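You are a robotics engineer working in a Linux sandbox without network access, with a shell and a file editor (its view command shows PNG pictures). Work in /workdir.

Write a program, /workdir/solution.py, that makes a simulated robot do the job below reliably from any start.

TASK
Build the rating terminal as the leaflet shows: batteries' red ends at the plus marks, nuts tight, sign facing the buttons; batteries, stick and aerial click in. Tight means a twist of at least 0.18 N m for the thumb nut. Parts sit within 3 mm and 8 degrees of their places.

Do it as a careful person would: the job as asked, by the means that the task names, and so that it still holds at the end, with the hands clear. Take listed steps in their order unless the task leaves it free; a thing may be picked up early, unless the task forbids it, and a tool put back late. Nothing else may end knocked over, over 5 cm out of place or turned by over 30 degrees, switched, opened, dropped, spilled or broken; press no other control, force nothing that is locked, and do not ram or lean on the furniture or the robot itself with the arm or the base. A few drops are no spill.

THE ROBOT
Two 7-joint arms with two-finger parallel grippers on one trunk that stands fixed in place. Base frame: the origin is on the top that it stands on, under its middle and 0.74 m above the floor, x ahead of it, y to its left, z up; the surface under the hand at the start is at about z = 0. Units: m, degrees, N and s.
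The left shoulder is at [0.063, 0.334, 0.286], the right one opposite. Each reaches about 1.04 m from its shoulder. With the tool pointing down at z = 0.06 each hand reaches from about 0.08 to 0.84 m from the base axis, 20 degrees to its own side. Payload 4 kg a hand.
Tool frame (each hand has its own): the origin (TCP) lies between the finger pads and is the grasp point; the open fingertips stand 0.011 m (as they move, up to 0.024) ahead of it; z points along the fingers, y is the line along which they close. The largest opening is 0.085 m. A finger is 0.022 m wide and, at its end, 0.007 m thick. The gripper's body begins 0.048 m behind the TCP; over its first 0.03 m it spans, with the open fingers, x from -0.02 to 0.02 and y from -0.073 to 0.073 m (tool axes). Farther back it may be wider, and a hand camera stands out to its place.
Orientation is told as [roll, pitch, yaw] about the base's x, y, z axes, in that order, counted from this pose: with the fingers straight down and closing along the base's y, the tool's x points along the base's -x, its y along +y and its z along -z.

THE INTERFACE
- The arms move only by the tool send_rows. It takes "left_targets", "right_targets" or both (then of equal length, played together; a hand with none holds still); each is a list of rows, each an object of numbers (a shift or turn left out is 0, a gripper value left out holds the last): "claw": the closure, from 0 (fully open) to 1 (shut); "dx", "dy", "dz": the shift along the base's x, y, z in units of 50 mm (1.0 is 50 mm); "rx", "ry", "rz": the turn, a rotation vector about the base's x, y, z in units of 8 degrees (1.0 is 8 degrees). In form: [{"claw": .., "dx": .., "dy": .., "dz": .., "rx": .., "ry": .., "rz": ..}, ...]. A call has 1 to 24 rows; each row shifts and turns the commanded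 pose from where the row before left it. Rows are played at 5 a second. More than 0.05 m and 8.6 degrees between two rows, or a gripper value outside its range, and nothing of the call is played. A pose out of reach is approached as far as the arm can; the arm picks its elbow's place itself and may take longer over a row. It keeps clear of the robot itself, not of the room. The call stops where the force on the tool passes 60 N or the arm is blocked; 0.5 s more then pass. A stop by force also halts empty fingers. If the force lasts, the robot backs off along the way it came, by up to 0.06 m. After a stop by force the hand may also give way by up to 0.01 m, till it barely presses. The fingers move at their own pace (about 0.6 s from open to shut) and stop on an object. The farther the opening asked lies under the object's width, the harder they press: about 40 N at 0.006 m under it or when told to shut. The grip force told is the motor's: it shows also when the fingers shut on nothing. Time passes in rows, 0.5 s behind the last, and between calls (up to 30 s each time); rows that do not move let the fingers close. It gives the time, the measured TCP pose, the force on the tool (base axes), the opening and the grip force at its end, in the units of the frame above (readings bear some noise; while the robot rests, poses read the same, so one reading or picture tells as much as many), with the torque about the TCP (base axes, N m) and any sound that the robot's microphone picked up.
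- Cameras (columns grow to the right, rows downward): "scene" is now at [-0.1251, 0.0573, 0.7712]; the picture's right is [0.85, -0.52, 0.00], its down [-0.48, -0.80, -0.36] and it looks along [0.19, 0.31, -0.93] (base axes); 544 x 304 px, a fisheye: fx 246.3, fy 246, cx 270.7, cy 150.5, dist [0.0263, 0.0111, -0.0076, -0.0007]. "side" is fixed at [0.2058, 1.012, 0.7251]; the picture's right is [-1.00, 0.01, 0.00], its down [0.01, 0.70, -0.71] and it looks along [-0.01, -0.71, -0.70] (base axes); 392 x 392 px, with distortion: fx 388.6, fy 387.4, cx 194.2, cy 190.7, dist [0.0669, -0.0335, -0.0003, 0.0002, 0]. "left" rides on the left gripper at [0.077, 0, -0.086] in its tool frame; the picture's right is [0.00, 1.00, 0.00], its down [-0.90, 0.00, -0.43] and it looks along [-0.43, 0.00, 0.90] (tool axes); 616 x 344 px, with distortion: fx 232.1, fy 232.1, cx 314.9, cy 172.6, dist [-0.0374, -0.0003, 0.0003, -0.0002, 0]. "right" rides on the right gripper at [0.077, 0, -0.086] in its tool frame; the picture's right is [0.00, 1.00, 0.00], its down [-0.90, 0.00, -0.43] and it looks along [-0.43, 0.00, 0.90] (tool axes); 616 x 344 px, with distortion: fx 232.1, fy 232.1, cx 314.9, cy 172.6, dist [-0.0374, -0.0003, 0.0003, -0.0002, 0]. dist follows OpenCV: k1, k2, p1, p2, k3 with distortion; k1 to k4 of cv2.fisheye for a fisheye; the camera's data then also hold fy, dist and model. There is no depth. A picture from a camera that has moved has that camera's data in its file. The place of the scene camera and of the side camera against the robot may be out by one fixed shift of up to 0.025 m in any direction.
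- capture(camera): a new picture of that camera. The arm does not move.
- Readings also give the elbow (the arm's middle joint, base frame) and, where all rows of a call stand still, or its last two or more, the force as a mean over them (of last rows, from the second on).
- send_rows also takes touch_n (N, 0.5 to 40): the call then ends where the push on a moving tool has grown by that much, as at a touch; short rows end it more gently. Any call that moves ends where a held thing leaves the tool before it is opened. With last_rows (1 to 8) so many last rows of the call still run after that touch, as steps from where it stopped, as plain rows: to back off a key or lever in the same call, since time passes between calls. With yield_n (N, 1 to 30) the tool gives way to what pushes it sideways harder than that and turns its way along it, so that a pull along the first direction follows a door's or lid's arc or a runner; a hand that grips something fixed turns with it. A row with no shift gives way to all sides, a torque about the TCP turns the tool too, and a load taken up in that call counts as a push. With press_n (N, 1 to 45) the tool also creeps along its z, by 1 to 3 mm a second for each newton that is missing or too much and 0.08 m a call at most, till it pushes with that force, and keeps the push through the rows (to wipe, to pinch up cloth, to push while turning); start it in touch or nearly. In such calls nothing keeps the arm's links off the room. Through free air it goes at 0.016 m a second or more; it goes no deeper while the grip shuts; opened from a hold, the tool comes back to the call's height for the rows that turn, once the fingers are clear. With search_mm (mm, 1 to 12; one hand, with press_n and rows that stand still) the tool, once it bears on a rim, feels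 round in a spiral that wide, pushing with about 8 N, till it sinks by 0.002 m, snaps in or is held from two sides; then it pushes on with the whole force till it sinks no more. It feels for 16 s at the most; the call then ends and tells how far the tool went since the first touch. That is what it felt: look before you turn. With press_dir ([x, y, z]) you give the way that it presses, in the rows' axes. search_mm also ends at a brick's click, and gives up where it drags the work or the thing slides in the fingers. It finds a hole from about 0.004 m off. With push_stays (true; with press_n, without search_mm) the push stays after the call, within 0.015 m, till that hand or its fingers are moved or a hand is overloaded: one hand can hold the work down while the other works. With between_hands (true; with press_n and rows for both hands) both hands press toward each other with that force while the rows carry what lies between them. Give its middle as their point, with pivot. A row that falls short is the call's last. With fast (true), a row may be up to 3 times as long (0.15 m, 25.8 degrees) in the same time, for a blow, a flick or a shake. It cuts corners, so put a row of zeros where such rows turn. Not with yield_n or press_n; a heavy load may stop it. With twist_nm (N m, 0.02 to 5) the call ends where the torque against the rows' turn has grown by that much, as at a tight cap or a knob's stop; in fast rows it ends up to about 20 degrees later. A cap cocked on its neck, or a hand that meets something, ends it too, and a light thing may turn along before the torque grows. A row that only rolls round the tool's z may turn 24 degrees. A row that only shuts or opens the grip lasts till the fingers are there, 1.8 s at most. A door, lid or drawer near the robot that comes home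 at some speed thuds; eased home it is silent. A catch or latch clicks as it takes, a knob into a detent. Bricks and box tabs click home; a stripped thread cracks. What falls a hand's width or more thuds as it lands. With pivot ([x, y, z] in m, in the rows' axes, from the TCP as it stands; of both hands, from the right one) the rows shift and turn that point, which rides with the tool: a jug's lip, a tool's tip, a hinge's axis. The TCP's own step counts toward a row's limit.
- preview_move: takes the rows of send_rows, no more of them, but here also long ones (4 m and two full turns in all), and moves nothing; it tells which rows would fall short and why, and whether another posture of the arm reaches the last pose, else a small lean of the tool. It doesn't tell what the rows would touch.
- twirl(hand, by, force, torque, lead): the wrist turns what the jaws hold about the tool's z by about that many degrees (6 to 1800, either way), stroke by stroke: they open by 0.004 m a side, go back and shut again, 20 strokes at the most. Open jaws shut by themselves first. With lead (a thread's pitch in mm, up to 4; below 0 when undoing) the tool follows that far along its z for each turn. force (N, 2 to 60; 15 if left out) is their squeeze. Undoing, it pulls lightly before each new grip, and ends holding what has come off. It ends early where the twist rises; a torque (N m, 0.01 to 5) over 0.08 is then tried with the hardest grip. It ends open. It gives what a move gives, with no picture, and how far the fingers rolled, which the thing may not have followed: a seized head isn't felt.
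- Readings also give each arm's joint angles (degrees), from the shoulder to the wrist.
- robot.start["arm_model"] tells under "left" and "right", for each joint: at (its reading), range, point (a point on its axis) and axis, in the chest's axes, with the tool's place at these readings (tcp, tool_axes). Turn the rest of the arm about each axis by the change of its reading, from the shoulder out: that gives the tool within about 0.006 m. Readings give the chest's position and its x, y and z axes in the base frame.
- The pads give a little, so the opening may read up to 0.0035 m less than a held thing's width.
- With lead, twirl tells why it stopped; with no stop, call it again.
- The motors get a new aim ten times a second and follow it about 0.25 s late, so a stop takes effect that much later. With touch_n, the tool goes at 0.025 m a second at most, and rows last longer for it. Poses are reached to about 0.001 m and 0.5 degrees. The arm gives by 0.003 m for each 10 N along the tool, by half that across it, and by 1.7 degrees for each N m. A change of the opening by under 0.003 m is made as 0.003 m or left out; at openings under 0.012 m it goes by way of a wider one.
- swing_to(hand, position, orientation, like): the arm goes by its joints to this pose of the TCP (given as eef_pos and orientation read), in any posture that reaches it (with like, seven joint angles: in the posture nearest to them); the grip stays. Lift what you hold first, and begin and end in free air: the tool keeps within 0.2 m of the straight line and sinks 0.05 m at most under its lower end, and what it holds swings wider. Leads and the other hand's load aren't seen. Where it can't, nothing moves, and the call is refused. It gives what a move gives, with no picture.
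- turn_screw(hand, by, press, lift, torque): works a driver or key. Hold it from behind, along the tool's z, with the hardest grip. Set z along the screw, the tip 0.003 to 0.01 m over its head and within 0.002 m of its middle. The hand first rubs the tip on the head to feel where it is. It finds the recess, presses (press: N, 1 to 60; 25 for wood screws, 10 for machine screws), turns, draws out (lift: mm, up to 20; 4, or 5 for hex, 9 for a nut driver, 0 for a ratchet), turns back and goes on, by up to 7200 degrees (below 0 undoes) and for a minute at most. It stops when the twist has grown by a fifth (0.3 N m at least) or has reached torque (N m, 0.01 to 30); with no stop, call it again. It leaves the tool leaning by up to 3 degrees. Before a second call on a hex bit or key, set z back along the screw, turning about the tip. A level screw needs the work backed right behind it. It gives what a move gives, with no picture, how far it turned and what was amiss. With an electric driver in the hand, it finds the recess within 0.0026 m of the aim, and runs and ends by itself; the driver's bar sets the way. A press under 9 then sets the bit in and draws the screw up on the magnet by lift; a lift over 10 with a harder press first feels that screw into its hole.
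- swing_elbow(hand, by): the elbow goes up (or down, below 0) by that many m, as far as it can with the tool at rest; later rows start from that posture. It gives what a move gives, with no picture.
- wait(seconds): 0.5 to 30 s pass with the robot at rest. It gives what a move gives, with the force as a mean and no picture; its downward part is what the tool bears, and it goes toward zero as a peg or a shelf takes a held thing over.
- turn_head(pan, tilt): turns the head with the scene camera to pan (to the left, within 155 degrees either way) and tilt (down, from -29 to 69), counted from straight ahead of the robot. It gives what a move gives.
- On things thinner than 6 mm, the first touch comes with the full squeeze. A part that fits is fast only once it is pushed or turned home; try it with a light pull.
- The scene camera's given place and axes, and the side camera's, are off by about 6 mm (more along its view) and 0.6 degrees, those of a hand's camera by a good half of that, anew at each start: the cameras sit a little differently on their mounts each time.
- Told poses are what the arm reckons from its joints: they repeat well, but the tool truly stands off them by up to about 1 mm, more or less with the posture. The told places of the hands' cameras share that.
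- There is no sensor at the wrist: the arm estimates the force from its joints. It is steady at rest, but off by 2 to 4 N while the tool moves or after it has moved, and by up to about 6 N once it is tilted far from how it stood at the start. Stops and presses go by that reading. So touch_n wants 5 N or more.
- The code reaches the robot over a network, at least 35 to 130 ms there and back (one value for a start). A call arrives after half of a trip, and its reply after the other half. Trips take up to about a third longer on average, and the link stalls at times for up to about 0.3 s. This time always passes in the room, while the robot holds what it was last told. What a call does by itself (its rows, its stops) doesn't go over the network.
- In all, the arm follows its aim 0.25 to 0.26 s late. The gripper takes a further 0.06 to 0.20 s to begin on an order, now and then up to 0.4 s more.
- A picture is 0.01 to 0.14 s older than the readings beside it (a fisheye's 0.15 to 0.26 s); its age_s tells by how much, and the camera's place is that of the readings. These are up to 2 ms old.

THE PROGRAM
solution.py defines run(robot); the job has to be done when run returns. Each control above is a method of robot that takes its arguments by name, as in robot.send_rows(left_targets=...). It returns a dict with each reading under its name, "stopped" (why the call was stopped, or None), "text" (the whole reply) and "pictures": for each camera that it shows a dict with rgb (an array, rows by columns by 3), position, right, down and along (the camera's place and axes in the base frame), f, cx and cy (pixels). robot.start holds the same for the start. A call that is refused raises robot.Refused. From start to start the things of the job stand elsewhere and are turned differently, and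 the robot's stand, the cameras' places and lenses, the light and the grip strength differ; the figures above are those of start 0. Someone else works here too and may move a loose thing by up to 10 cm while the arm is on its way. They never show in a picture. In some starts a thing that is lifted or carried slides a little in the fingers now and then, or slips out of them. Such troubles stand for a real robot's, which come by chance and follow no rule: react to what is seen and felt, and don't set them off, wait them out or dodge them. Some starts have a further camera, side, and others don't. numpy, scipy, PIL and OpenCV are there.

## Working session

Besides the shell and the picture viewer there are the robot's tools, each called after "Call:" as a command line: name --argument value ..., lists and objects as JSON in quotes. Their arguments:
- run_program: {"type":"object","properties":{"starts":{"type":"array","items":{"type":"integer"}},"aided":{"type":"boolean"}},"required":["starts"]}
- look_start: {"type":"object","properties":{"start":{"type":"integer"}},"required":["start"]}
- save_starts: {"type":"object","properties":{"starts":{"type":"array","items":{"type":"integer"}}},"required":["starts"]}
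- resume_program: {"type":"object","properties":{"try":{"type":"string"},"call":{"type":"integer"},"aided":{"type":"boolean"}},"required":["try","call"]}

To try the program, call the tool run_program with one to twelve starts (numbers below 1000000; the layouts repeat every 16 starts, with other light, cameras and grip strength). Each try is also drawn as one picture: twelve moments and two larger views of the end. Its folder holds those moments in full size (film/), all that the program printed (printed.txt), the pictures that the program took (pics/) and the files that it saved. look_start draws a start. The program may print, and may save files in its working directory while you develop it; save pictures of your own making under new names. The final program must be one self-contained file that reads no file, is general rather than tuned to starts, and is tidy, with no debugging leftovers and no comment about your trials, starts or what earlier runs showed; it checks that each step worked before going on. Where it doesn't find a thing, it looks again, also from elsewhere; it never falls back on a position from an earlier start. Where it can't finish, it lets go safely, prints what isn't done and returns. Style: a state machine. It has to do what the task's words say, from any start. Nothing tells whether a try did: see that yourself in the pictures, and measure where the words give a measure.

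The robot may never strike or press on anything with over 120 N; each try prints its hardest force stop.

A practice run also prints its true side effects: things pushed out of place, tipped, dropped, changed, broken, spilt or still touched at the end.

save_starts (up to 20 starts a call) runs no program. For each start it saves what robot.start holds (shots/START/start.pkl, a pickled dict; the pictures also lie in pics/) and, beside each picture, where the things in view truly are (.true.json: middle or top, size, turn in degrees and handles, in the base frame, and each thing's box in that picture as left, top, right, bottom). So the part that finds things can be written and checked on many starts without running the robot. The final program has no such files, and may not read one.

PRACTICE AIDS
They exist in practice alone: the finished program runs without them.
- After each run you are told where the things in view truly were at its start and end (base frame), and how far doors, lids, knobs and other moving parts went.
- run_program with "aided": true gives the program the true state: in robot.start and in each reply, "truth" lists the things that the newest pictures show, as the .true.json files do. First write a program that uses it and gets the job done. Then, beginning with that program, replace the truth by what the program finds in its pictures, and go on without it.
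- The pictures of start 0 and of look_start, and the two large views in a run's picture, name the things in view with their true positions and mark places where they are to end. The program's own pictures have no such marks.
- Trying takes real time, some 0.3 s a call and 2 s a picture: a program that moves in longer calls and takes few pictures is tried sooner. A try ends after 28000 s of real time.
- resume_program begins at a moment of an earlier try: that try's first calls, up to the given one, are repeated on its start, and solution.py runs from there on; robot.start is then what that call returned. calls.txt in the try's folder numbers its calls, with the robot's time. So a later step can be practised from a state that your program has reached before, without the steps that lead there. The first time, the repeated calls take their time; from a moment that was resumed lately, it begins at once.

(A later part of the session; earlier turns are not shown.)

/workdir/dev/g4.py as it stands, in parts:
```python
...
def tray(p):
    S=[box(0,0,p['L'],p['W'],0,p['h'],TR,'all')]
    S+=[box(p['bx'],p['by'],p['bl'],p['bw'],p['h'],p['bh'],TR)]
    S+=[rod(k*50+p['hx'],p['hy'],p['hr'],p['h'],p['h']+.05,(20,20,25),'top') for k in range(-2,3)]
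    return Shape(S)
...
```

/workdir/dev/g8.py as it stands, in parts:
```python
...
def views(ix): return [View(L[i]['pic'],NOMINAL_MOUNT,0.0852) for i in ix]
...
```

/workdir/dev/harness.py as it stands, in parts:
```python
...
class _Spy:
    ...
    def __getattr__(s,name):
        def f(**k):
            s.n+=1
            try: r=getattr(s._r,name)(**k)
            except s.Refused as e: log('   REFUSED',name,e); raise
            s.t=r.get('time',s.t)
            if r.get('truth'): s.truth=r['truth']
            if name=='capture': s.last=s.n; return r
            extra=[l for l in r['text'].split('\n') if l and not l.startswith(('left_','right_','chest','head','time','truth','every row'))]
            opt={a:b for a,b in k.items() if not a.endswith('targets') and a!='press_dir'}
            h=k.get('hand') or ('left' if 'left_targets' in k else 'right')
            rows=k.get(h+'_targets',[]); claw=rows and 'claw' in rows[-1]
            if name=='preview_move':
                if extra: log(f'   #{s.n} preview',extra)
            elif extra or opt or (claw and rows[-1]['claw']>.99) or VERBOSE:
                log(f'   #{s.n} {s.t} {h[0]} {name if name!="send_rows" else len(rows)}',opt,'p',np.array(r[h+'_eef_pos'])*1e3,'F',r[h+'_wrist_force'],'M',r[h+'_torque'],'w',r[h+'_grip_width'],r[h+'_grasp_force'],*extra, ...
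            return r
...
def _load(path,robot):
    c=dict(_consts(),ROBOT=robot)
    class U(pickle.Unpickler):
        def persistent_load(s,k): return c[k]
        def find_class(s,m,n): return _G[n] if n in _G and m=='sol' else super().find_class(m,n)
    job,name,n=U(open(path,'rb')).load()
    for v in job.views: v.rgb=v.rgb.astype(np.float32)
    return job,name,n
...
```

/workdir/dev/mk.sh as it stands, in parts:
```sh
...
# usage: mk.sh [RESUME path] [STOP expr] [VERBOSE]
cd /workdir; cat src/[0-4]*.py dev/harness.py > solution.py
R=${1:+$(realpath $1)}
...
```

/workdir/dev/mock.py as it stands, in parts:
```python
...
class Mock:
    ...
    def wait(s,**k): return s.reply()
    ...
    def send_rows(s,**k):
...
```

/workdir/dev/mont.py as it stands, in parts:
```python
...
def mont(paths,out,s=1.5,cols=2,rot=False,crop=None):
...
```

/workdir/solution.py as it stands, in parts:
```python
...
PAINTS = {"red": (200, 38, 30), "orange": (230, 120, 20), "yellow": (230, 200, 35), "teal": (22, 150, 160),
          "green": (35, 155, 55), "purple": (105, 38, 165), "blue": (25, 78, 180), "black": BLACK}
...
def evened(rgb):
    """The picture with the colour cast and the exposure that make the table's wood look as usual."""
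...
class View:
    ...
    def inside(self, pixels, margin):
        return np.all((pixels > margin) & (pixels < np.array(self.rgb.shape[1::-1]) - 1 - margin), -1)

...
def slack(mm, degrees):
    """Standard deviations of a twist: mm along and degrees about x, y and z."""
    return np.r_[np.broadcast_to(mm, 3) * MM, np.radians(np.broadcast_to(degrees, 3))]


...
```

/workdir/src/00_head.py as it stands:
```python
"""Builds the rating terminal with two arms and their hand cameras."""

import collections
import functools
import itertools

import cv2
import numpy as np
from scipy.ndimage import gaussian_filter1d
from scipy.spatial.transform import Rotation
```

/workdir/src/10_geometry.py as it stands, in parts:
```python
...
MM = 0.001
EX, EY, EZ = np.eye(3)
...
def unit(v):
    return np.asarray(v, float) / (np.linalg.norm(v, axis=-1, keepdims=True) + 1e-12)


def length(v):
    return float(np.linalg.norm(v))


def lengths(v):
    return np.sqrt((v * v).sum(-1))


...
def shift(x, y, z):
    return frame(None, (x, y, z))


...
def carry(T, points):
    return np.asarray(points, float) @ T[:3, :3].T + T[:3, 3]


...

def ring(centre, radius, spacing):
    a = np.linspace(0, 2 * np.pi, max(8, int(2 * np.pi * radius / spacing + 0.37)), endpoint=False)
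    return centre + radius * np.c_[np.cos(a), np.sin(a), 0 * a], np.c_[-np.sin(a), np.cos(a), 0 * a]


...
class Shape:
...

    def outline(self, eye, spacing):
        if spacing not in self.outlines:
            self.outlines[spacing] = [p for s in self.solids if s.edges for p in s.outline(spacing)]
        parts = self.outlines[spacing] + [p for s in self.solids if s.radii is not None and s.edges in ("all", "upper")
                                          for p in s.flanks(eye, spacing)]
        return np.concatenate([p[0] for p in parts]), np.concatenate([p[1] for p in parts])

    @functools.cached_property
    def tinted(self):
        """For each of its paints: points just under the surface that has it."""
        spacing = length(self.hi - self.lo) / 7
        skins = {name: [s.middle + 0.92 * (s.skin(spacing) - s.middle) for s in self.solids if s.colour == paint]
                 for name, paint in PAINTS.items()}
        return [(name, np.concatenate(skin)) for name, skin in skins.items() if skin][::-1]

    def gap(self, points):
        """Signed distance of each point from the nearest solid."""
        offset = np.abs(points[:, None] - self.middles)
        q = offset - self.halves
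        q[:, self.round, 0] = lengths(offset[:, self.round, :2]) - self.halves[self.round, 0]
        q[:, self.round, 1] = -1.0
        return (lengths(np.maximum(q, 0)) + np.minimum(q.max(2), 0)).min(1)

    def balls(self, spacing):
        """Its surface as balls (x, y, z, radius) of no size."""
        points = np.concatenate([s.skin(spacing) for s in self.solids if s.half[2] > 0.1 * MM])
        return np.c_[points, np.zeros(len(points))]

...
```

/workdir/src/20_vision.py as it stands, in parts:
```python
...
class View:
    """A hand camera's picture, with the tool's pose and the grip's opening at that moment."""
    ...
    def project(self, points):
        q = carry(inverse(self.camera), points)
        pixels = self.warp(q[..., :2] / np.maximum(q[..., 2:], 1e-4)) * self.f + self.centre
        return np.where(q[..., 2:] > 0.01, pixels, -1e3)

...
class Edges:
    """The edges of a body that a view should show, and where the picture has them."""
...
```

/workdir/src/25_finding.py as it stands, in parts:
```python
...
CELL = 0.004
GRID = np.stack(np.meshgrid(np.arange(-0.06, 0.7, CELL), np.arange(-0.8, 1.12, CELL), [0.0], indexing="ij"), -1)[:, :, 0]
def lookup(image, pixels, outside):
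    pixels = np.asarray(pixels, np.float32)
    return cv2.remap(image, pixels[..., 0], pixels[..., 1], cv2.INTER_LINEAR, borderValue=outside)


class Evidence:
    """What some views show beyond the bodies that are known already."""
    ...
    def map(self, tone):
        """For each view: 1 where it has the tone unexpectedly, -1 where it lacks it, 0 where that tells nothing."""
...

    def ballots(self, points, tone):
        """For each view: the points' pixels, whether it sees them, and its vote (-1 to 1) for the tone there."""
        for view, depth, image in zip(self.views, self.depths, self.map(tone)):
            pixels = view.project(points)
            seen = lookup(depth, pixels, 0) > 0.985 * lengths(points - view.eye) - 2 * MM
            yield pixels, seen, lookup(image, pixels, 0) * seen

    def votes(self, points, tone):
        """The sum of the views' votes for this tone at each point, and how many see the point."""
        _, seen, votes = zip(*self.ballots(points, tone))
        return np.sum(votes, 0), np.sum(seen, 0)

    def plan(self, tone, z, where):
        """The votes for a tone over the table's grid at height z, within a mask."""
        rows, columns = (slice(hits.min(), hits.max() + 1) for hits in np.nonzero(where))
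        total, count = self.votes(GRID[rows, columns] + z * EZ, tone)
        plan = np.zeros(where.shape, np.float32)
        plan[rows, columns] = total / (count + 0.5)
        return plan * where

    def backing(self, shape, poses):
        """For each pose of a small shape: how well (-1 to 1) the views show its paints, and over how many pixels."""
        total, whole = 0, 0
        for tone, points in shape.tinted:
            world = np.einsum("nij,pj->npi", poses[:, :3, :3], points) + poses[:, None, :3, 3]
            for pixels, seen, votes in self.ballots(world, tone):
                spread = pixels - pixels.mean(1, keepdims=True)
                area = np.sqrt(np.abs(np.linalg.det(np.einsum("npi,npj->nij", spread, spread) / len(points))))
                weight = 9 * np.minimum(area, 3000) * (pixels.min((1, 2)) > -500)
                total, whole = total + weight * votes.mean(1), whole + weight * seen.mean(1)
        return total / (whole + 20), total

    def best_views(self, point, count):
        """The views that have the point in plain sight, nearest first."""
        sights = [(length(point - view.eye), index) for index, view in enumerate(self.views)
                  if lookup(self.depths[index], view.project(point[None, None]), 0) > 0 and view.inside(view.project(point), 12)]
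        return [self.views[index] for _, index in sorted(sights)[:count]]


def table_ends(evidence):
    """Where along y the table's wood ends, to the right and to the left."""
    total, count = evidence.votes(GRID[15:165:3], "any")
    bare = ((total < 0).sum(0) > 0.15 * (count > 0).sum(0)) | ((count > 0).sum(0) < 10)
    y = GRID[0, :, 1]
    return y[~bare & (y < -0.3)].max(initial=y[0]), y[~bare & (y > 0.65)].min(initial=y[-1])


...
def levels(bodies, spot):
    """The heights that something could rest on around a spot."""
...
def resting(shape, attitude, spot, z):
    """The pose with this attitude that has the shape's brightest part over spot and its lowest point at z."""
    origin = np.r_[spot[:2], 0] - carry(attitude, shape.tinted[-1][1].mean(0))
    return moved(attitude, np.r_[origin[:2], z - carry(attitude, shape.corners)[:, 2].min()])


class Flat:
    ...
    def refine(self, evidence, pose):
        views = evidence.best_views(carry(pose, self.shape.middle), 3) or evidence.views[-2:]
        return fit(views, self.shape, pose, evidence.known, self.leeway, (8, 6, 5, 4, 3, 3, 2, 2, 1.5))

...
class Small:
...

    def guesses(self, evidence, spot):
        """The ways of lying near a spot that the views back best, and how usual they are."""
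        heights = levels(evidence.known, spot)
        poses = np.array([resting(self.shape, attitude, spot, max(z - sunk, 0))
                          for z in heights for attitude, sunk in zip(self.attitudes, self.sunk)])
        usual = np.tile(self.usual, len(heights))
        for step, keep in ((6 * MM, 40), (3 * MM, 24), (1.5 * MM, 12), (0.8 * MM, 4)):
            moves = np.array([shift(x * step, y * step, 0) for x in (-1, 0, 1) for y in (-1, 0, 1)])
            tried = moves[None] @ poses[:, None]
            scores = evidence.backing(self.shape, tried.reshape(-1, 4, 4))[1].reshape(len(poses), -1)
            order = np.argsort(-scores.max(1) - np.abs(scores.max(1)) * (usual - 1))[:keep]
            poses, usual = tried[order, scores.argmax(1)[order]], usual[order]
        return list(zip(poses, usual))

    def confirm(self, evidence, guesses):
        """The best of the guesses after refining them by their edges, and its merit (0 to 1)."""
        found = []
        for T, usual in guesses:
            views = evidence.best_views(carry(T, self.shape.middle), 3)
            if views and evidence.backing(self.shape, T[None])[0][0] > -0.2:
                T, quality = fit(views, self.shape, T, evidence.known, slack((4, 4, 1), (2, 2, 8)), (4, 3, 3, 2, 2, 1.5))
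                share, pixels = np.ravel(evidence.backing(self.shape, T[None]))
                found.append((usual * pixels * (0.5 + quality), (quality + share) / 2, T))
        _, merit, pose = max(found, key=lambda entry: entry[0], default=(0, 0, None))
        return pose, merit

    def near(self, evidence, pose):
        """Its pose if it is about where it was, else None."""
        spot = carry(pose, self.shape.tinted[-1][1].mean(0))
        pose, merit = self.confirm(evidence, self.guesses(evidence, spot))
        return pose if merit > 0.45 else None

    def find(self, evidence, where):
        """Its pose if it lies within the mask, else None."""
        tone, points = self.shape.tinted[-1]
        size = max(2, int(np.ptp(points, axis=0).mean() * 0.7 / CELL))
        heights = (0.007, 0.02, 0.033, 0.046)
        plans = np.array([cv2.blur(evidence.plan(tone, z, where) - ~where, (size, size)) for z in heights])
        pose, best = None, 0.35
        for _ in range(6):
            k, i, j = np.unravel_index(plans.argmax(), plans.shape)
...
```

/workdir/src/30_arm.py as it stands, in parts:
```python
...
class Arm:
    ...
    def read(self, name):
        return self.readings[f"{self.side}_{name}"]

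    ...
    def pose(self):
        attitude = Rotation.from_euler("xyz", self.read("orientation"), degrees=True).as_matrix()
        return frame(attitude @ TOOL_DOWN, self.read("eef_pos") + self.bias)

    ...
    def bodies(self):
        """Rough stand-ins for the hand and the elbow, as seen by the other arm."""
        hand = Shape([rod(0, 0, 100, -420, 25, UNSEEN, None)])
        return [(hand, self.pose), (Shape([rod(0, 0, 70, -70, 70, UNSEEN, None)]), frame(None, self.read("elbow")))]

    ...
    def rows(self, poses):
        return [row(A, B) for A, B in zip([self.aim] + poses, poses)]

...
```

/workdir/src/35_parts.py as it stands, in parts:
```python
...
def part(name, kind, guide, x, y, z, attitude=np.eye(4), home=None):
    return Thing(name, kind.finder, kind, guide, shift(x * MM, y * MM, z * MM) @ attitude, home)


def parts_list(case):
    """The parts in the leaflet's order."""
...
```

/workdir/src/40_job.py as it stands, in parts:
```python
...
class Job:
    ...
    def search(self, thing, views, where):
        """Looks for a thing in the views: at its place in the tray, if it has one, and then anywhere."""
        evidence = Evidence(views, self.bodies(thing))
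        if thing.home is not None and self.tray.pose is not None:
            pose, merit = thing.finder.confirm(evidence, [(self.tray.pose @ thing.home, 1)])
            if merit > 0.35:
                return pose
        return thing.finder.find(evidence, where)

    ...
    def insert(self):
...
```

Call:
run_program --starts '[0]' --aided true

```text
start 0: the program crashed; ended at 133 s after 92 calls; force stops 0; side effects: none; picture: runs/012_start0/film.png
truly, at the start (base frame, m): terminal case middle [0.303, 0.271, 0.022], turned -71.0 degrees; switch board middle [0.373, 0.579, 0.02], turned -92.0 degrees; face plate middle [0.183, 0.601, 0.024], turned -153.0 degrees; one-star button middle [0.114, -0.076, 0.015], turned -27.0 degrees; two-star button middle [0.145, 0.188, 0.015], turned 175.0 degrees; three-star button middle [0.215, -0.125, 0.02], turned -90.0 degrees; four-star button middle [0.087, 0.032, 0.015], turned 72.0 degrees; five-star button middle [0.215, -0.025, 0.02], turned -90.0 degrees; counter sign middle [0.38, -0.025, 0.05], turned -90.0 degrees; battery middle [0.138, 0.246, 0.007], turned -24.0 degrees; battery middle [0.397, 0.06, 0.019], turned 98.0 degrees; battery middle [0.194, -0.188, 0.007], turned -90.0 degrees; thumb nut middle [0.281, 0.02, 0.019], turned -9.0 degrees; thumb nut middle [0.296, -0.053, 0.019], turned -127.0 degrees; memory stick middle [0.37, 0.065, 0.025], turned -90.0 degrees; aerial middle [0.37, -0.115, 0.052], turned -90.0 degrees
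truly, at the end (base frame, m): terminal case middle [0.303, 0.271, 0.022], turned -71.0 degrees; switch board middle [0.373, 0.579, 0.02], turned -92.0 degrees; face plate middle [0.183, 0.601, 0.024], turned -153.0 degrees; one-star button middle [0.114, -0.076, 0.015], turned -27.0 degrees; two-star button middle [0.145, 0.188, 0.015], turned 175.0 degrees; three-star button middle [0.215, -0.125, 0.02], turned -90.0 degrees; four-star button middle [0.087, 0.032, 0.015], turned 72.0 degrees; five-star button middle [0.215, -0.025, 0.02], turned -90.0 degrees; counter sign middle [0.38, -0.025, 0.05], turned -90.0 degrees; battery middle [0.315, 0.346, 0.019], turned -71.0 degrees; battery middle [0.397, 0.06, 0.019], turned 98.0 degrees; battery middle [0.194, -0.188, 0.007], turned -90.0 degrees; thumb nut middle [0.281, 0.02, 0.019], turned -9.0 degrees; thumb nut middle [0.296, -0.053, 0.019], turned -127.0 degrees; memory stick middle [0.37, 0.065, 0.025], turned -90.0 degrees; aerial middle [0.37, -0.115, 0.052], turned -90.0 degrees
Traceback (most recent call last):
  File "solution.py", line 1541, in run
    state=job.step(state) if hasattr(job,'step') else state()
                                                      ~~~~~^^
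  File "solution.py", line 1440, in release
    arm.line(backed(arm.aim, HOVER), 0.02)
    ~~~~~~~~^^^^^^^^^^^^^^^^^^^^^^^^^^^^^^
  File "solution.py", line 1017, in line
    raise Setback(stopped)
sol.Setback: the arm fell short
```

```bash
cd /workdir; cut -c1-330 runs/012_start0/log.txt
```

```text
[0 t=0.0] rise  
   #1 0.8 l 1 {} p [419.9 395.5 339.2] F [0.8, -0.5, 0.6] M [0.08, 0.0, 0.08] w 0.0852 0.1 left joints allow a turn about the tool's z of: [340.0, -70.0]
   #2 1.7 r 1 {} p [374.4 -21.1 340. ] F [2.1, 0.5, -0.1] M [-0.17, 0.31, -0.16] w 0.0852 0.0 right joints allow a turn about the tool's z of: [360.0, -50.0]
[2 t=1.7] survey  
   #3 2.5 r 1 {} p [374.5 -21.  339.7] F [1.8, 0.4, -0.2] M [-0.15, 0.28, -0.16] w 0.0852 0.0 right joints allow a turn about the tool's z of: [360.0, -50.0]
   #5 6.5 l 16 {} p [240.1 660.2 330.4] F [-1.5, -2.4, -0.3] M [0.39, -0.08, 0.1] w 0.0852 0.0 left joints allow a turn about the tool's z of: [170.0, -240.0]
   #7 12.1 r 24 {} p [329.6  58.4 298.6] F [2.4, -0.3, 0.6] M [-0.03, 0.33, 0.01] w 0.0852 0.0 right joints allow a turn about the tool's z of: [170.0, -250.0]
   #10 14.3 r 5 {} p [199.9 -20.4 299.4] F [1.7, -0.2, -1.6] M [-0.2, 0.19, -0.01] w 0.0852 0.1 right joints allow a turn about the tool's z of: [90.0, -250.0]
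   #13 16.4 r 5 {} p [ 330.8 -120.5  300.4] F [1.0, -2.3, -2.0] M [0.2, 0.21, 0.01] w 0.0852 0.1 right joints allow a turn about the tool's z of: [120.0, -220.0]
   #16 18.7 r 5 {} p [ 330.2 -279.8  299.3] F [0.8, -1.9, -0.9] M [0.2, 0.26, 0.02] w 0.0852 0.1 right joints allow a turn about the tool's z of: [160.0, -280.0]
   #18 19.6 l 1 {} p [240.1 660.1 330.3] F [-1.5, -2.8, -0.4] M [0.4, -0.11, 0.12] w 0.0852 0.1 left joints allow a turn about the tool's z of: [170.0, -240.0]
   #20 21.1 r 3 {} p [ 360.5 -279.6  329.9] F [-0.7, -1.0, -1.6] M [0.02, -0.18, -0.2] w 0.0852 0.1 right joints allow a turn about the tool's z of: [170.0, -250.0]
   #22 23.6 l 9 {} p [330.1 660.1 300.7] F [-1.6, -0.9, 2.2] M [0.02, -0.1, 0.04] w 0.0852 0.1 left joints allow a turn about the tool's z of: [110.0, -290.0]
   #25 25.8 l 6 {} p [329.5 449.5 300.6] F [-2.0, -0.2, 1.0] M [-0.08, -0.23, 0.09] w 0.0852 0.0 left joints allow a turn about the tool's z of: [240.0, -210.0]
   #28 28.1 l 6 {} p [330.  240.3 300.7] F [-0.5, -1.2, 0.2] M [0.18, -0.13, 0.03] w 0.0852 0.1 left joints allow a turn about the tool's z of: [200.0, -240.0]
   #31 30.1 l 5 {} p [180.1 161.5 300.1] F [-0.3, -1.2, 0.8] M [0.12, 0.0, -0.01] w 0.0852 0.0 left joints allow a turn about the tool's z of: [310.0, -130.0]
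[32 t=30.1] find_setting  
     cpu 8
[32 t=30.1] calibrate  
   #33 38.8 l 1 {} p [180.5 161.5 300.2] F [-0.5, -1.2, 0.6] M [0.13, -0.02, -0.01] w 0.0852 0.0 left joints allow a turn about the tool's z of: [310.0, -130.0]
   #35 43.2 l 18 {} p [284.4 258.7 140.1] F [-0.8, -0.9, 0.0] M [-0.02, -0.19, 0.01] w 0.0852 0.0 left joints allow a turn about the tool's z of: [60.0, -360.0]
   #37 44.6 l 1 {} p [284.2 258.5 140.4] F [-1.2, -1.0, 0.0] M [-0.03, -0.22, -0.01] w 0.0295 0.2 left joints allow a turn about the tool's z of: [60.0, -360.0]
   #39 47.6 l 11 {} p [310.2 256.9 140. ] F [-1.5, -0.6, 0.9] M [-0.06, -0.29, 0.0] w 0.0295 0.0 left joints allow a turn about the tool's z of: [140.0, -310.0]
   #41 49.0 l 1 {} p [310.  257.  139.9] F [-1.6, -0.7, 1.1] M [-0.04, -0.3, 0.0] w 0.06 0.1 left joints allow a turn about the tool's z of: [140.0, -310.0]
   #43 52.0 l 11 {} p [315.6 282.5 140.3] F [-0.6, -1.3, -0.1] M [0.11, -0.1, 0.01] w 0.0595 0.0 left joints allow a turn about the tool's z of: [310.0, -240.0]
   #45 53.4 l 1 {} p [315.4 282.3 140.2] F [-0.7, -1.3, 0.0] M [0.1, -0.12, -0.01] w 0.0144 0.1 left joints allow a turn about the tool's z of: [310.0, -240.0]
   #47 56.4 l 11 {} p [292.7 292.4 139.8] F [-1.1, 0.1, 0.8] M [-0.07, -0.23, 0.09] w 0.0144 0.1 left joints allow a turn about the tool's z of: [290.0, -170.0]
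   #49 59.2 r 1 {} p [ 360.6 -279.9  329.9] F [0.0, -1.6, -0.9] M [0.12, -0.01, -0.14] w 0.0852 0.1 right joints allow a turn about the tool's z of: [170.0, -250.0]
   #51 62.6 l 12 {} p [239.3 661.4 330.8] F [-1.4, -1.3, -0.4] M [0.04, -0.23, 0.1] w 0.0144 0.1 left joints allow a turn about the tool's z of: [240.0, -170.0]
   #53 66.8 r 16 {} p [315.8 254.8 139.4] F [1.5, -1.1, -1.4] M [-0.04, 0.24, -0.24] w 0.0852 0.1 right joints allow a turn about the tool's z of: [80.0, -300.0]
   #55 68.2 r 1 {} p [315.8 255.  139.1] F [1.5, -0.9, -1.3] M [0.02, 0.15, -0.19] w 0.03 0.1 right joints allow a turn about the tool's z of: [80.0, -300.0]
   #57 71.2 r 11 {} p [321.7 278.5 139.4] F [0.8, -1.3, -1.9] M [0.13, 0.14, -0.07] w 0.03 0.0 right joints allow a turn about the tool's z of: [160.0, -210.0]
   #59 72.5 r 1 {} p [321.2 278.8 139.6] F [0.8, -1.2, -1.6] M [0.15, 0.19, -0.11] w 0.06 0.1 right joints allow a turn about the tool's z of: [160.0, -210.0]
   #61 75.5 r 11 {} p [297.7 288.9 139.6] F [-0.7, -2.0, -0.4] M [0.18, -0.14, -0.08] w 0.06 0.2 right joints allow a turn about the tool's z of: [240.0, -140.0]
   #63 76.9 r 1 {} p [297.6 288.9 139.7] F [-0.7, -1.9, -0.2] M [0.14, -0.14, -0.08] w 0.0151 0.0 right joints allow a turn about the tool's z of: [240.0, -140.0]
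   #65 80.0 r 11 {} p [282.4 266.8 139.7] F [-1.0, -0.7, -1.0] M [-0.1, -0.17, -0.14] w 0.0151 0.0 right joints allow a turn about the tool's z of: [320.0, -60.0]
     left [ 0.36 -1.3  -1.5 ] [0.42 0.25 0.06] [ 0.    0.   -0.16]
     right [ 0.48 -0.98  1.89] [-0.31 -0.04  0.11] [ 0.    0.   -0.77]
     cpu 4
[66 t=80.0] find_parts  
     tray [293.44 -25.6   14.23] tip0 | thumb nut [  2.6 -27.4   4.8] t0
     case [301.16 270.78  21.5 ] tip0 | terminal case [1.8 0.2 0.5] t0
     battery [137.14 244.47   6.13] tip89 | battery [0.9 1.5 0.9] t100
     battery [ 192.44 -188.36    6.35] tip90 | battery [1.6 0.4 0.6] t0
     battery [394.97  59.58  17.94] tip90 | battery [2.  0.4 1.1] t0
     switch board [373.12 577.86  17.7 ] tip0 | switch board [-0.1  1.1  2.3] t0
     red button [114.12 -77.    16.09] tip1 | one-star button [-0.1  1.  -1.1] t0
     orange button [144.51 186.24  14.86] tip0 | two-star button [0.5 1.8 0.1] t0
     yellow button [ 214.17 -125.95   20.93] tip1 | three-star button [ 0.8  1.  -0.9] t0
     teal button [86.99 30.53 15.95] tip2 | four-star button [ 0.   1.5 -0.9] t0
     green button [214.59 -25.6   21.18] tip1 | five-star button [ 0.4  0.6 -1.2] t0
     face plate [182.18 599.3   22.5 ] tip0 | face plate [0.8 1.7 1.5] t0
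     thumb nut [294.3  -53.32  18.56] tip1 | thumb nut [1.7 0.3 0.4] t0
     thumb nut [280.09  19.37  19.43] tip1 | thumb nut [ 0.9  0.6 -0.4] t3
     memory stick [369.59  64.64  24.52] tip2 | memory stick [0.4 0.4 0.5] t0
     aerial [ 368.29 -115.24   49.72] tip0 | aerial [1.7 0.2 2.3] t0
     sign [377.8  -25.28  48.96] tip1 | counter sign [2.2 0.3 1. ] t0
     cpu 20
[66 t=80.0] choose  
[66 t=80.0] approach battery [137.14 244.47   6.13] tip89 | battery [0.9 1.5 0.9] t100
   #67 103.5 r 1 {} p [282.5 266.8 139.5] F [-1.0, -0.4, -1.3] M [-0.09, -0.18, -0.12] w 0.0403 0.0 right joints allow a turn about the tool's z of: [320.0, -60.0]
   #69 109.1 r 24 {} p [191.1 308.  130.3] F [1.5, 0.2, -2.4] M [-0.22, 0.35, -0.17] w 0.0403 0.1 right joints allow a turn about the tool's z of: [130.0, -130.0]
   #70 110.8 r 5 {} p [172.9 316.3 127.6] F [1.6, -0.3, -0.1] M [-0.1, 0.19, -0.02] w 0.0403 0.1 right joints allow a turn about the tool's z of: [100.0, -140.0]
   #73 112.3 r 3 {} p [139.1 243.4  83. ] F [-0.7, -1.4, -1.1] M [-0.17, 0.02, -0.26] w 0.0403 0.1 right joints allow a turn about the tool's z of: [70.0, -130.0]
[74 t=112.3] pick battery [131.58 247.32   5.8 ] tip92 | battery [ 6.4 -1.3  1.2] t100
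   #75 114.2 r 1 {} p [139.3 243.5  83.1] F [-0.3, -1.6, -1.1] M [-0.06, 0.01, -0.24] w 0.0264 0.2 right joints allow a turn about the tool's z of: [70.0, -130.0]
   #77 115.1 r 1 {} p [134.3 246.6  85.2] F [0.7, -0.7, -1.2] M [-0.05, 0.17, -0.16] w 0.0264 0.1 right joints allow a turn about the tool's z of: [100.0, -130.0]
   #78 116.0 r 1 {} p [135.1 246.1  60. ] F [-1.2, -1.9, -1.3] M [0.06, -0.16, -0.25] w 0.0264 0.2 right joints allow a turn about the tool's z of: [110.0, -130.0]
   #79 117.8 r 6 {'touch_n': 9} p [134.  246.2  29. ] F [0.0, -2.5, -2.3] M [0.2, 0.19, -0.34] w 0.0264 0.1 right joints allow a turn about the tool's z of: [120.0, -130.0]
   #80 118.9 r 1 {} p [134.1 246.4  30. ] F [0.6, -2.0, -2.5] M [0.26, 0.23, -0.23] w 0.0139 40.2 right joints allow a turn about the tool's z of: [120.0, -130.0]
   #81 120.1 r 3 {} p [134.7 246.6  49.6] F [-0.2, -0.2, -1.7] M [-0.19, 0.07, -0.19] w 0.0139 39.9 right joints allow a turn about the tool's z of: [110.0, -130.0]
   #82 121.1 r 1 {} p [134.3 246.4  80.6] F [0.2, -0.2, -0.4] M [-0.11, -0.01, -0.13] w 0.0139 39.6 right joints allow a turn about the tool's z of: [100.0, -130.0]
[82 t=121.1] bring battery 
     move right cost 2.2 tilt 17,15 open 26,26 [   0.66   54.59 -129.41]
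   #84 123.3 r 7 {} p [314.1 344.2  75.1] F [0.1, 0.9, -1.2] M [-0.31, 0.07, -0.12] w 0.0139 39.9 right joints allow a turn about the tool's z of: [60.0, -320.0]
[84 t=123.3] align battery 
     fit#85 held q=0.35 d [ 0.99  0.05 -0.38] [0.03 0.27 0.26]
     fit#85 guide q=0.92 d [ 0.51 -0.1   0.39] [-0.01  0.16  0.02]
   #86 124.9 r 3 {} p [314.1 345.3  58.1] F [1.6, 1.7, -1.4] M [-0.46, 0.25, -0.12] w 0.0139 40.1 right joints allow a turn about the tool's z of: [60.0, -320.0]
     fit#87 held q=0.76 d [ 2.5  -0.02 -0.19] [-0.02 -1.34 -0.2 ]
     fit#87 guide q=0.91 d [-0.23  0.31  0.39] [ 0.03  0.22 -0.02]
   #88 126.2 r 1 {} p [314.  347.8  51.9] F [1.5, -0.3, -2.1] M [-0.07, 0.22, -0.07] w 0.0139 39.4 right joints allow a turn about the tool's z of: [60.0, -320.0]
[88 t=126.2] insert battery 
     short 8.4
   #89 128.3 r 8 {'touch_n': 6} p [313.1 349.3  46.6] F [0.1, 0.7, -0.1] M [-0.13, 0.09, -0.08] w 0.0139 39.6 right joints allow a turn about the tool's z of: [60.0, -320.0] stopped in row 8 (right hand): the force on the tool changed by as much as was asked; the commanded pose now lies on the row's line, as far along as the too
   #90 130.2 r 6 {'press_n': 25} p [313.3 349.3  41.3] F [-5.7, -9.9, 24.5] M [-0.33, 0.06, -0.1] w 0.0139 39.7 right joints allow a turn about the tool's z of: [60.0, -320.0] heard: snap
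[90 t=130.2] release battery 
     short -2.2
   #91 131.7 r 1 {} p [313.3 349.   41.1] F [-0.3, 0.7, -0.8] M [-0.28, 0.01, -0.07] w 0.0257 0.0 right joints allow a turn about the tool's z of: [60.0, -320.0]
   #92 132.9 r 3 {} p [313.8 348.2  77.6] F [-1.1, 0.3, -1.9] M [-0.09, -0.2, -0.17] w 0.0257 0.1 right joints allow a turn about the tool's z of: [60.0, -320.0]
```

```bash
cd /workdir; python - <<'E'
p='dev/harness.py'; s=open(p).read()
s=s.replace("('left_','right_','chest'","('left joints','right joints','left_','right_','chest'")
s=s.replace("            opt={","            extra=[l.split(';')[0].replace('the force on the tool changed by as much as was asked','TOUCH') if 'as was asked' in l else l for l in extra]\n            opt={")
s=s.replace("'p',np.array(r[h+'_eef_pos'])*1e3,'F',r[h+'_wrist_force'],'M',r[h+'_torque'],","'z',round(r[h+'_eef_pos'][2]*1e3,1),'F',r[h+'_wrist_force'],*([np.array(r[h+'_eef_pos'][:2])*1e3,'M',r[h+'_torque']] if VERBOSE else []),")
s=s.replace("elif extra or opt or (claw and rows[-1]['claw']>.99) or VERBOSE:","elif extra or (opt and _STATE!='pick') or (claw and rows[-1]['claw']>.99) or VERBOSE:")
open(p,'w').write(s)
E
cat > dev/st.py <<'E'
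# load a saved state offline:  job=load('runs/012_start0', 74)
import glob,sys,os
_cwd=os.getcwd(); os.makedirs('/tmp/st',exist_ok=True); os.chdir('/tmp/st'); __name__='dev'
for f in sorted(glob.glob('/workdir/src/*.py'))+['/workdir/dev/harness.py']: exec(compile(open(f).read(),f,'exec'))
os.chdir('/workdir'); sys.path.insert(0,'dev'); from mont import mont
import json
fit=_fit
def load(run,n,name=''):
    job=_load(sorted(glob.glob(f'{glob.glob("runs/"+run+"*")[0]}/states/{n:04d}_{name}*'))[-1],None)[0]
    for a,b in zip(job.parts,parts_list(job.case)): a.kind,a.finder,a.shape,a.home=b.kind,b.finder,b.shape,b.home; a.seat[:3,3]=b.seat[:3,3]
    return job
def pic(run,n,job,w=None):
    f=glob.glob(f'{glob.glob("runs/"+run+"*")[0]}/pics/{n:03d}_*.png')[0]; p=json.load(open(f[:-3]+'json')); p['rgb']=cv2.imread(f)[:,:,::-1].copy()
    a=job.left if 'left' in f else job.right; v=View(p,a.mount,a.width if w is None else w,a.offset); return v
def overlay(v,items,others=(),s=3,size=None,centre=None):
    im=cv2.resize(np.clip(v.rgb,0,255).astype(np.uint8)[:,:,::-1],None,fx=s,fy=s,interpolation=cv2.INTER_CUBIC).copy()
    for (sh,T),col in zip(items,[(255,0,255),(0,255,0),(255,255,0),(0,255,255)]*9):
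        e=Edges(v,sh,T,[b for b in list(others)+list(items) if b[1] is not T]+v.hiding)
        for p in v.project(carry(T,e.points)): cv2.circle(im,tuple(np.round((p*s+(s-1)/2)*8).astype(int)),7,col,-1,cv2.LINE_AA,3)
    if size:
        c=v.project(carry(items[0][1],items[0][0].middle) if centre is None else centre)*s; im=cv2.getRectSubPix(im,(size*s,size*s),(float(round(c[0])),float(round(c[1]))))
    return im
E
cat > dev/t1.py <<'E'
exec(open('/workdir/dev/st.py').read())
j0=load('012',66,'approach'); j=load('012',74); t=j.part
ev=Evidence(j.views,j.bodies(t)); T0=j0.part.pose
g=t.finder.guesses(ev,carry(T0,t.shape.tinted[-1][1].mean(0)))
for T,u in g: print(T[:3,3]*1e3,T[:3,2],u,np.ravel(ev.backing(t.shape,T[None])))
print('prior',np.ravel(ev.backing(t.shape,T0[None])),[ (n,len(p)) for n,p in t.shape.tinted])
ims=[overlay(v,[(t.shape,t.pose)],s=4,size=110) for v in j.views]
for k in (0,1):
    c=j.views[k].project(t.pose[:3,3]); ims.append(cv2.resize(cv2.getRectSubPix(np.dstack([ev.map('black')[k]*127+128,(ev.depths[k]>0)*99,ev.map('red')[k]*127+128]).astype(np.uint8),(110,110),tuple(map(float,c))),(440,440)))
mont(ims,'v/a.png',.8,4)
E
python dev/t1.py
```

```text
[132.53 247.3    7.  ] [ 0.87 -0.5   0.  ] 1.0 [   0.53 1001.7 ]
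[132.46 247.06   7.  ] [ 0.97 -0.26  0.  ] 1.0 [  0.38 711.88]
[136.16 247.63  13.86] [ 0.83 -0.48 -0.29] 0.9 [  0.31 681.43]
[138.46 245.43  13.86] [ 0.83 -0.48  0.29] 0.9 [  0.35 656.27]
prior [  0.46 901.92] [('black', 50), ('red', 34)]
```

View /workdir/v/a.png

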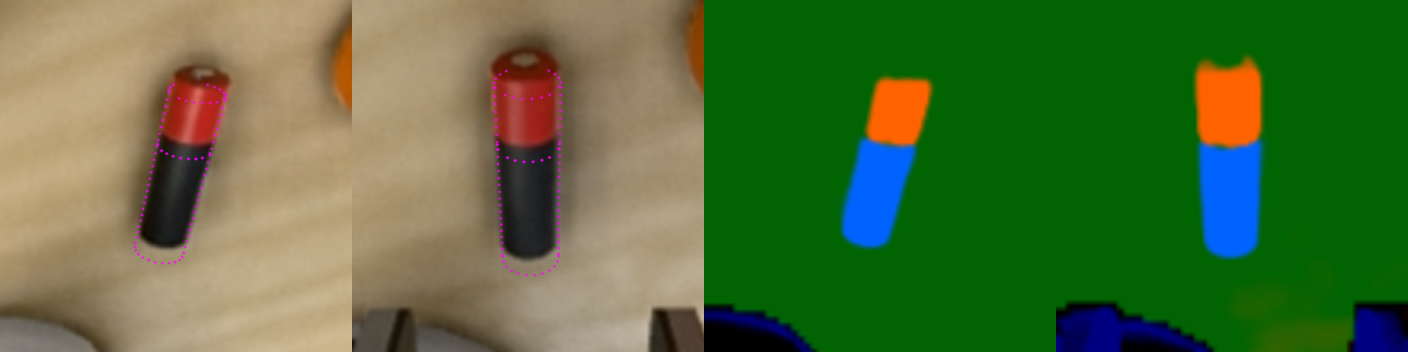

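```bash
cd /workdir; python - <<'E'
p='src/10_geometry.py'; s=open(p).read()
old=s[s.index('    @functools.cached_property\n    def tinted'):s.index('    def gap(self')]
s=s.replace(old,'''    @functools.cached_property
    def tinted(self):
        """For each of its paints, the brightest last: points on the painted surface, and their normals times their areas."""
        area, found = (length(self.hi - self.lo) / 9) ** 2, []
        for name, paint in reversed(PAINTS.items()):
            facets = [facet for s in self.solids if s.colour == paint for facet in s.facets(area)]
            if facets:
                points, areas = (np.concatenate(column) for column in zip(*facets))
                bare = self.gap(points + 0.3 * MM * unit(areas)) > 0
                found.append((name, points[bare], areas[bare]))
        return found

''')
s=s.replace('''

def ring(centre''','''
    def facets(self, area):
        """For each face: evenly spread points, one for about each `area`, and their normals times their areas."""
        def spread(size):
            k = np.arange(max(5, round(size / area)))[:, None]
            return (k + 0.5) / len(k), (0.618 * k + 0.3) % 1, np.full(k.shape, size / len(k))

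        for side, (a, b, c) in itertools.product((-1, 1), ((EX, EY, EZ), (EY, EZ, EX), (EZ, EX, EY))):
            if self.radii is None:
                u, v, size = spread(4 * (a @ self.half) * (b @ self.half))
                yield self.middle + ((2 * u - 1) * a + (2 * v - 1) * b + side * c) * self.half, side * c * size
            elif c is EZ:
                radius = self.radii[(side + 1) // 2]
                u, v, size = spread(np.pi * radius ** 2)
                yield self.middle + side * c * self.half + radius * np.sqrt(u) * compass(360 * v), side * c * size
            elif c is EX:
                u, v, size = spread(2 * np.pi * self.radii.mean() * self.half[2])
                outward, z = side * compass(180 * v), (2 * u - 1) * self.half[2]
                yield self.middle + z * EZ + self.radius(self.middle[2] + z) * outward, (outward - self.flare * EZ) * size


def compass(degrees):
    return np.cos(np.radians(degrees)) * EX + np.sin(np.radians(degrees)) * EY


def ring(centre''')
open(p,'w').write(s)
p='src/25_finding.py'; s=open(p).read()
old=s[s.index('    def ballots('):s.index('    def plan(')]
s=s.replace(old,'''    def ballots(self, points, tone):
        """For each view: whether it sees the points, and its vote (-1 to 1) for the tone there."""
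        for view, depth, image in zip(self.views, self.depths, self.map(tone)):
            pixels = view.project(points)
            seen = lookup(depth, pixels, 0) > 0.985 * lengths(points - view.eye) - 2 * MM
            yield seen, lookup(image, pixels, 0) * seen

    def votes(self, points, tone):
        """The sum of the views' votes for this tone at each point, and how many see the point."""
        seen, votes = zip(*self.ballots(points, tone))
        return np.sum(votes, 0), np.sum(seen, 0)

''')
old=s[s.index('    def backing('):s.index('def table_ends(')]
s=s.replace(old,'''    def backing(self, shape, poses):
        """For each pose of a small shape: how well (-1 to 1) the views show its paints, and by how many pixels."""
        total, whole = np.zeros((2, len(poses)))
        for tone, points, areas in shape.tinted:
            world = points @ poses[:, :3, :3].transpose(0, 2, 1) + poses[:, None, :3, 3]
            for view, (seen, votes) in zip(self.views, self.ballots(world, tone)):
                to_eye = np.einsum("nij,ni->nj", poses[:, :3, :3], view.eye - world[:, 0])
                pixels = np.maximum(to_eye @ areas.T, 0) * (view.f[0] ** 2 / lengths(to_eye) ** 3)[:, None]
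                total, whole = total + (pixels * votes).sum(1), whole + (pixels * seen).sum(1)
        return total / (whole + 20), total

    def around(self, point, count=3):
        """The same, from the nearest views that have the point in plain sight."""
        sights = sorted((length(point - view.eye), index) for index, view in enumerate(self.views)
                        if lookup(self.depths[index], view.project(point[None, None]), 0) > 0 and view.inside(view.project(point), 12))
        part = copy.copy(self)
        part.views, part.depths, part.expected = ([items[index] for _, index in sights[:count]]
                                                  for items in (self.views, self.depths, self.expected))
        part.maps = {}
        return part


''')
s=s.replace("evidence.best_views(carry(pose, self.shape.middle), 3) or","evidence.around(carry(pose, self.shape.middle)).views or")
a=s.index('    def guesses(self')
s=s[:a]+'''    def guesses(self, evidence, spot):
        """The ways of lying near a spot that the views back best, and how usual they are."""
        heights = levels(evidence.known, spot)
        poses = np.array([resting(self.shape, attitude, spot, max(z - sunk, 0))
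                          for z in heights for attitude, sunk in zip(self.attitudes, self.sunk)])
        usual = np.tile(self.usual, len(heights))
        for step, keep in ((6 * MM, 40), (3 * MM, 24), (1.5 * MM, 12), (0.8 * MM, 4)):
            moves = np.array([shift(x * step, y * step, 0) for x in (-1, 0, 1) for y in (-1, 0, 1)])
            tried = moves[None] @ poses[:, None]
            scores = evidence.backing(self.shape, tried.reshape(-1, 4, 4))[1].reshape(len(poses), -1)
            order = np.argsort(-scores.max(1) - np.abs(scores.max(1)) * (usual - 1))[:keep]
            poses, usual = tried[order, scores.argmax(1)[order]], usual[order]
        return list(zip(poses, usual))

    def confirm(self, evidence, guesses):
        """The best of the guesses after refining them by their edges, and its merit (0 to 1)."""
        found = []
        for T, usual in guesses:
            if evidence.views and evidence.backing(self.shape, T[None])[0][0] > -0.2:
                T, quality = fit(evidence.views, self.shape, T, evidence.known, slack((4, 4, 1), (2, 2, 8)), (4, 3, 3, 2, 2, 1.5))
                share, pixels = np.ravel(evidence.backing(self.shape, T[None]))
                found.append((usual * pixels * (0.5 + quality), (quality + share) / 2, T))
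        _, merit, pose = max(found, key=lambda entry: entry[0], default=(0, 0, None))
        return pose, merit

    def at(self, evidence, spot):
        evidence = evidence.around(spot)
        return self.confirm(evidence, self.guesses(evidence, spot))

    def near(self, evidence, pose):
        """Its pose if it is about where it was, else None."""
        pose, merit = self.at(evidence, carry(pose, self.shape.tinted[-1][1].mean(0)))
        return pose if merit > 0.45 else None

    def find(self, evidence, where):
        """Its pose if it lies within the mask, else None."""
        tone, points, _ = self.shape.tinted[-1]
        size = max(2, int(np.ptp(points, axis=0).mean() * 0.7 / CELL))
        heights = (0.007, 0.02, 0.033, 0.046)
        plans = np.array([cv2.blur(evidence.plan(tone, z, where) - ~where, (size, size)) for z in heights])
        pose, best = None, 0.35
        for _ in range(6):
            k, i, j = np.unravel_index(plans.argmax(), plans.shape)
            if plans[k, i, j] <= 0 or best > 0.6:
                break
            plans[:, max(i - 4, 0):i + 5, max(j - 4, 0):j + 5] = -1
            T, merit = self.at(evidence, GRID[i, j] + heights[k] * EZ)
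            if merit > best:
                pose, best = T, merit
        return pose
'''
open(p,'w').write(s)
p='src/40_job.py'; s=open(p).read()
s=s.replace("            pose, merit = thing.finder.confirm(evidence, [(self.tray.pose @ thing.home, 1)])","            home = self.tray.pose @ thing.home\n            pose, merit = thing.finder.confirm(evidence.around(carry(home, thing.shape.middle)), [(home, 1)])")
open(p,'w').write(s)
E
sed -i 's/^import collections/import collections\nimport copy/' src/00_head.py
cat > dev/t1.py <<'E'
exec(open('/workdir/dev/st.py').read())
j0=load('012',66,'approach'); j=load('012',74); t=j.part
v=j.views[1]; c=v.project(carry(j0.part.pose,(0,0,.0245))).astype(int); e=evened(v.rgb); print(e[c[1]-4:c[1]+4:2,c[0]-4].astype(int).tolist())
ev=Evidence(j.views,j.bodies(t)); T0=j0.part.pose
g=t.finder.guesses(ev,carry(T0,t.shape.tinted[-1][1].mean(0)))
for T,u in g: print(T[:3,3]*1e3,T[:3,2],u,np.ravel(ev.backing(t.shape,T[None])))
print('prior',np.ravel(ev.backing(t.shape,T0[None])),[ (n,len(p)) for n,p,_ in t.shape.tinted]); T,m=t.finder.confirm(ev,g); print(T[:3,3]*1e3,T[:3,2],m)
print([[len(x[1]) for x in p.shape.tinted] for p in j.parts if isinstance(p.finder,Small)])
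E
python dev/t1.py
cat > /tmp/x.py <<'E'
def run(robot):
    def show(tag,r): print(tag,r['time'],r['right_eef_pos'],r['right_wrist_force'],r['right_grip_width'],[l for l in r['text'].split('\n') if not l.startswith(('left','right','chest','head','time'))],r['stopped'])
    show('start',robot.start)
    show('press',robot.send_rows(right_targets=[{}]*6,press_n=25,press_dir=[0,0,-1]))
    show('wait',robot.wait(seconds=0.5))
    show('open',robot.send_rows(right_targets=[{'claw':.7}]))
    show('wait',robot.wait(seconds=0.5))
    show('up',robot.send_rows(right_targets=[{'dz':.366}]*3))
    show('wait',robot.wait(seconds=1))
E
cp /tmp/x.py solution.py
```

```text
[[111, 81, 52], [80, 40, 13], [119, 81, 50], [101, 46, 20]]
[135.59 245.92   7.  ] [ 0.87 -0.5   0.  ] 1.0 [   0.6  1058.09]
[136.08 244.5    7.  ] [ 0.97 -0.26  0.  ] 1.0 [  0.43 754.74]
[137.91 245.51  13.86] [ 0.83 -0.48 -0.29] 0.9 [  0.38 782.68]
[140.05 244.74  13.86] [ 0.83 -0.48  0.29] 0.9 [  0.39 647.22]
prior [  0.56 983.7 ] [('black', 47), ('red', 25)]
[136.33 245.43   6.25] [ 0.92 -0.39  0.01] 0.7461008795196693
[[47, 25], [47, 25], [47, 25], [107], [107], [107], [107], [107], [116], [116], [77], [26], [100]]
```

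Call:
resume_program --try "012_start0" --call 89 --aided true

```text
start 0: the program ran to its end; ended at 137 s after 6 calls; force stops 0; side effects: none; picture: runs/013_start0/film.png
truly, at the start (base frame, m): terminal case middle [0.303, 0.271, 0.022], turned -71.0 degrees; switch board middle [0.373, 0.579, 0.02], turned -92.0 degrees; face plate middle [0.183, 0.601, 0.024], turned -153.0 degrees; one-star button middle [0.114, -0.076, 0.015], turned -27.0 degrees; two-star button middle [0.145, 0.188, 0.015], turned 175.0 degrees; three-star button middle [0.215, -0.125, 0.02], turned -90.0 degrees; four-star button middle [0.087, 0.032, 0.015], turned 72.0 degrees; five-star button middle [0.215, -0.025, 0.02], turned -90.0 degrees; counter sign middle [0.38, -0.025, 0.05], turned -90.0 degrees; battery middle [0.138, 0.246, 0.007], turned -24.0 degrees; battery middle [0.397, 0.06, 0.019], turned 98.0 degrees; battery middle [0.194, -0.188, 0.007], turned -90.0 degrees; thumb nut middle [0.281, 0.02, 0.019], turned -9.0 degrees; thumb nut middle [0.296, -0.053, 0.019], turned -127.0 degrees; memory stick middle [0.37, 0.065, 0.025], turned -90.0 degrees; aerial middle [0.37, -0.115, 0.052], turned -90.0 degrees
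truly, at the end (base frame, m): terminal case middle [0.303, 0.271, 0.022], turned -71.0 degrees; switch board middle [0.373, 0.579, 0.02], turned -92.0 degrees; face plate middle [0.183, 0.601, 0.024], turned -153.0 degrees; one-star button middle [0.114, -0.076, 0.015], turned -27.0 degrees; two-star button middle [0.145, 0.188, 0.015], turned 175.0 degrees; three-star button middle [0.215, -0.125, 0.02], turned -90.0 degrees; four-star button middle [0.087, 0.032, 0.015], turned 72.0 degrees; five-star button middle [0.215, -0.025, 0.02], turned -90.0 degrees; counter sign middle [0.38, -0.025, 0.05], turned -90.0 degrees; battery middle [0.315, 0.346, 0.019], turned -71.0 degrees; battery middle [0.397, 0.06, 0.019], turned 98.0 degrees; battery middle [0.194, -0.188, 0.007], turned -90.0 degrees; thumb nut middle [0.281, 0.02, 0.019], turned -9.0 degrees; thumb nut middle [0.296, -0.053, 0.019], turned -127.0 degrees; memory stick middle [0.37, 0.065, 0.025], turned -90.0 degrees; aerial middle [0.37, -0.115, 0.052], turned -90.0 degrees
start 128.3 [0.3132, 0.3493, 0.0467] [0.1, 0.7, -0.1] 0.0139 ["stopped in row 8 (right hand): the force on the tool changed by as much as was asked; the commanded pose now lies on the row's line, as far along as the tool got"] stopped in row 8 (right hand): the force on the tool changed by as much as was asked; the commanded pose now lies on the row's line, as far along as the tool got
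press 130.2 [0.3133, 0.3493, 0.0412] [-5.5, -9.4, 24.0] 0.0139 ['heard: snap'] None
wait 131.3 [0.3134, 0.3493, 0.0412] [-5.7, -9.9, 24.0] 0.0139 [] None
open 132.8 [0.3134, 0.349, 0.041] [-0.5, 0.8, -1.0] 0.0257 [] None
wait 133.9 [0.3134, 0.3491, 0.0412] [-0.4, 0.8, -0.9] 0.0257 [] None
up 135.2 [0.3137, 0.3482, 0.0777] [0.7, 0.2, -1.2] 0.0257 [] None
wait 136.8 [0.3136, 0.3481, 0.077] [0.3, 0.0, -1.1] 0.0257 [] None
```

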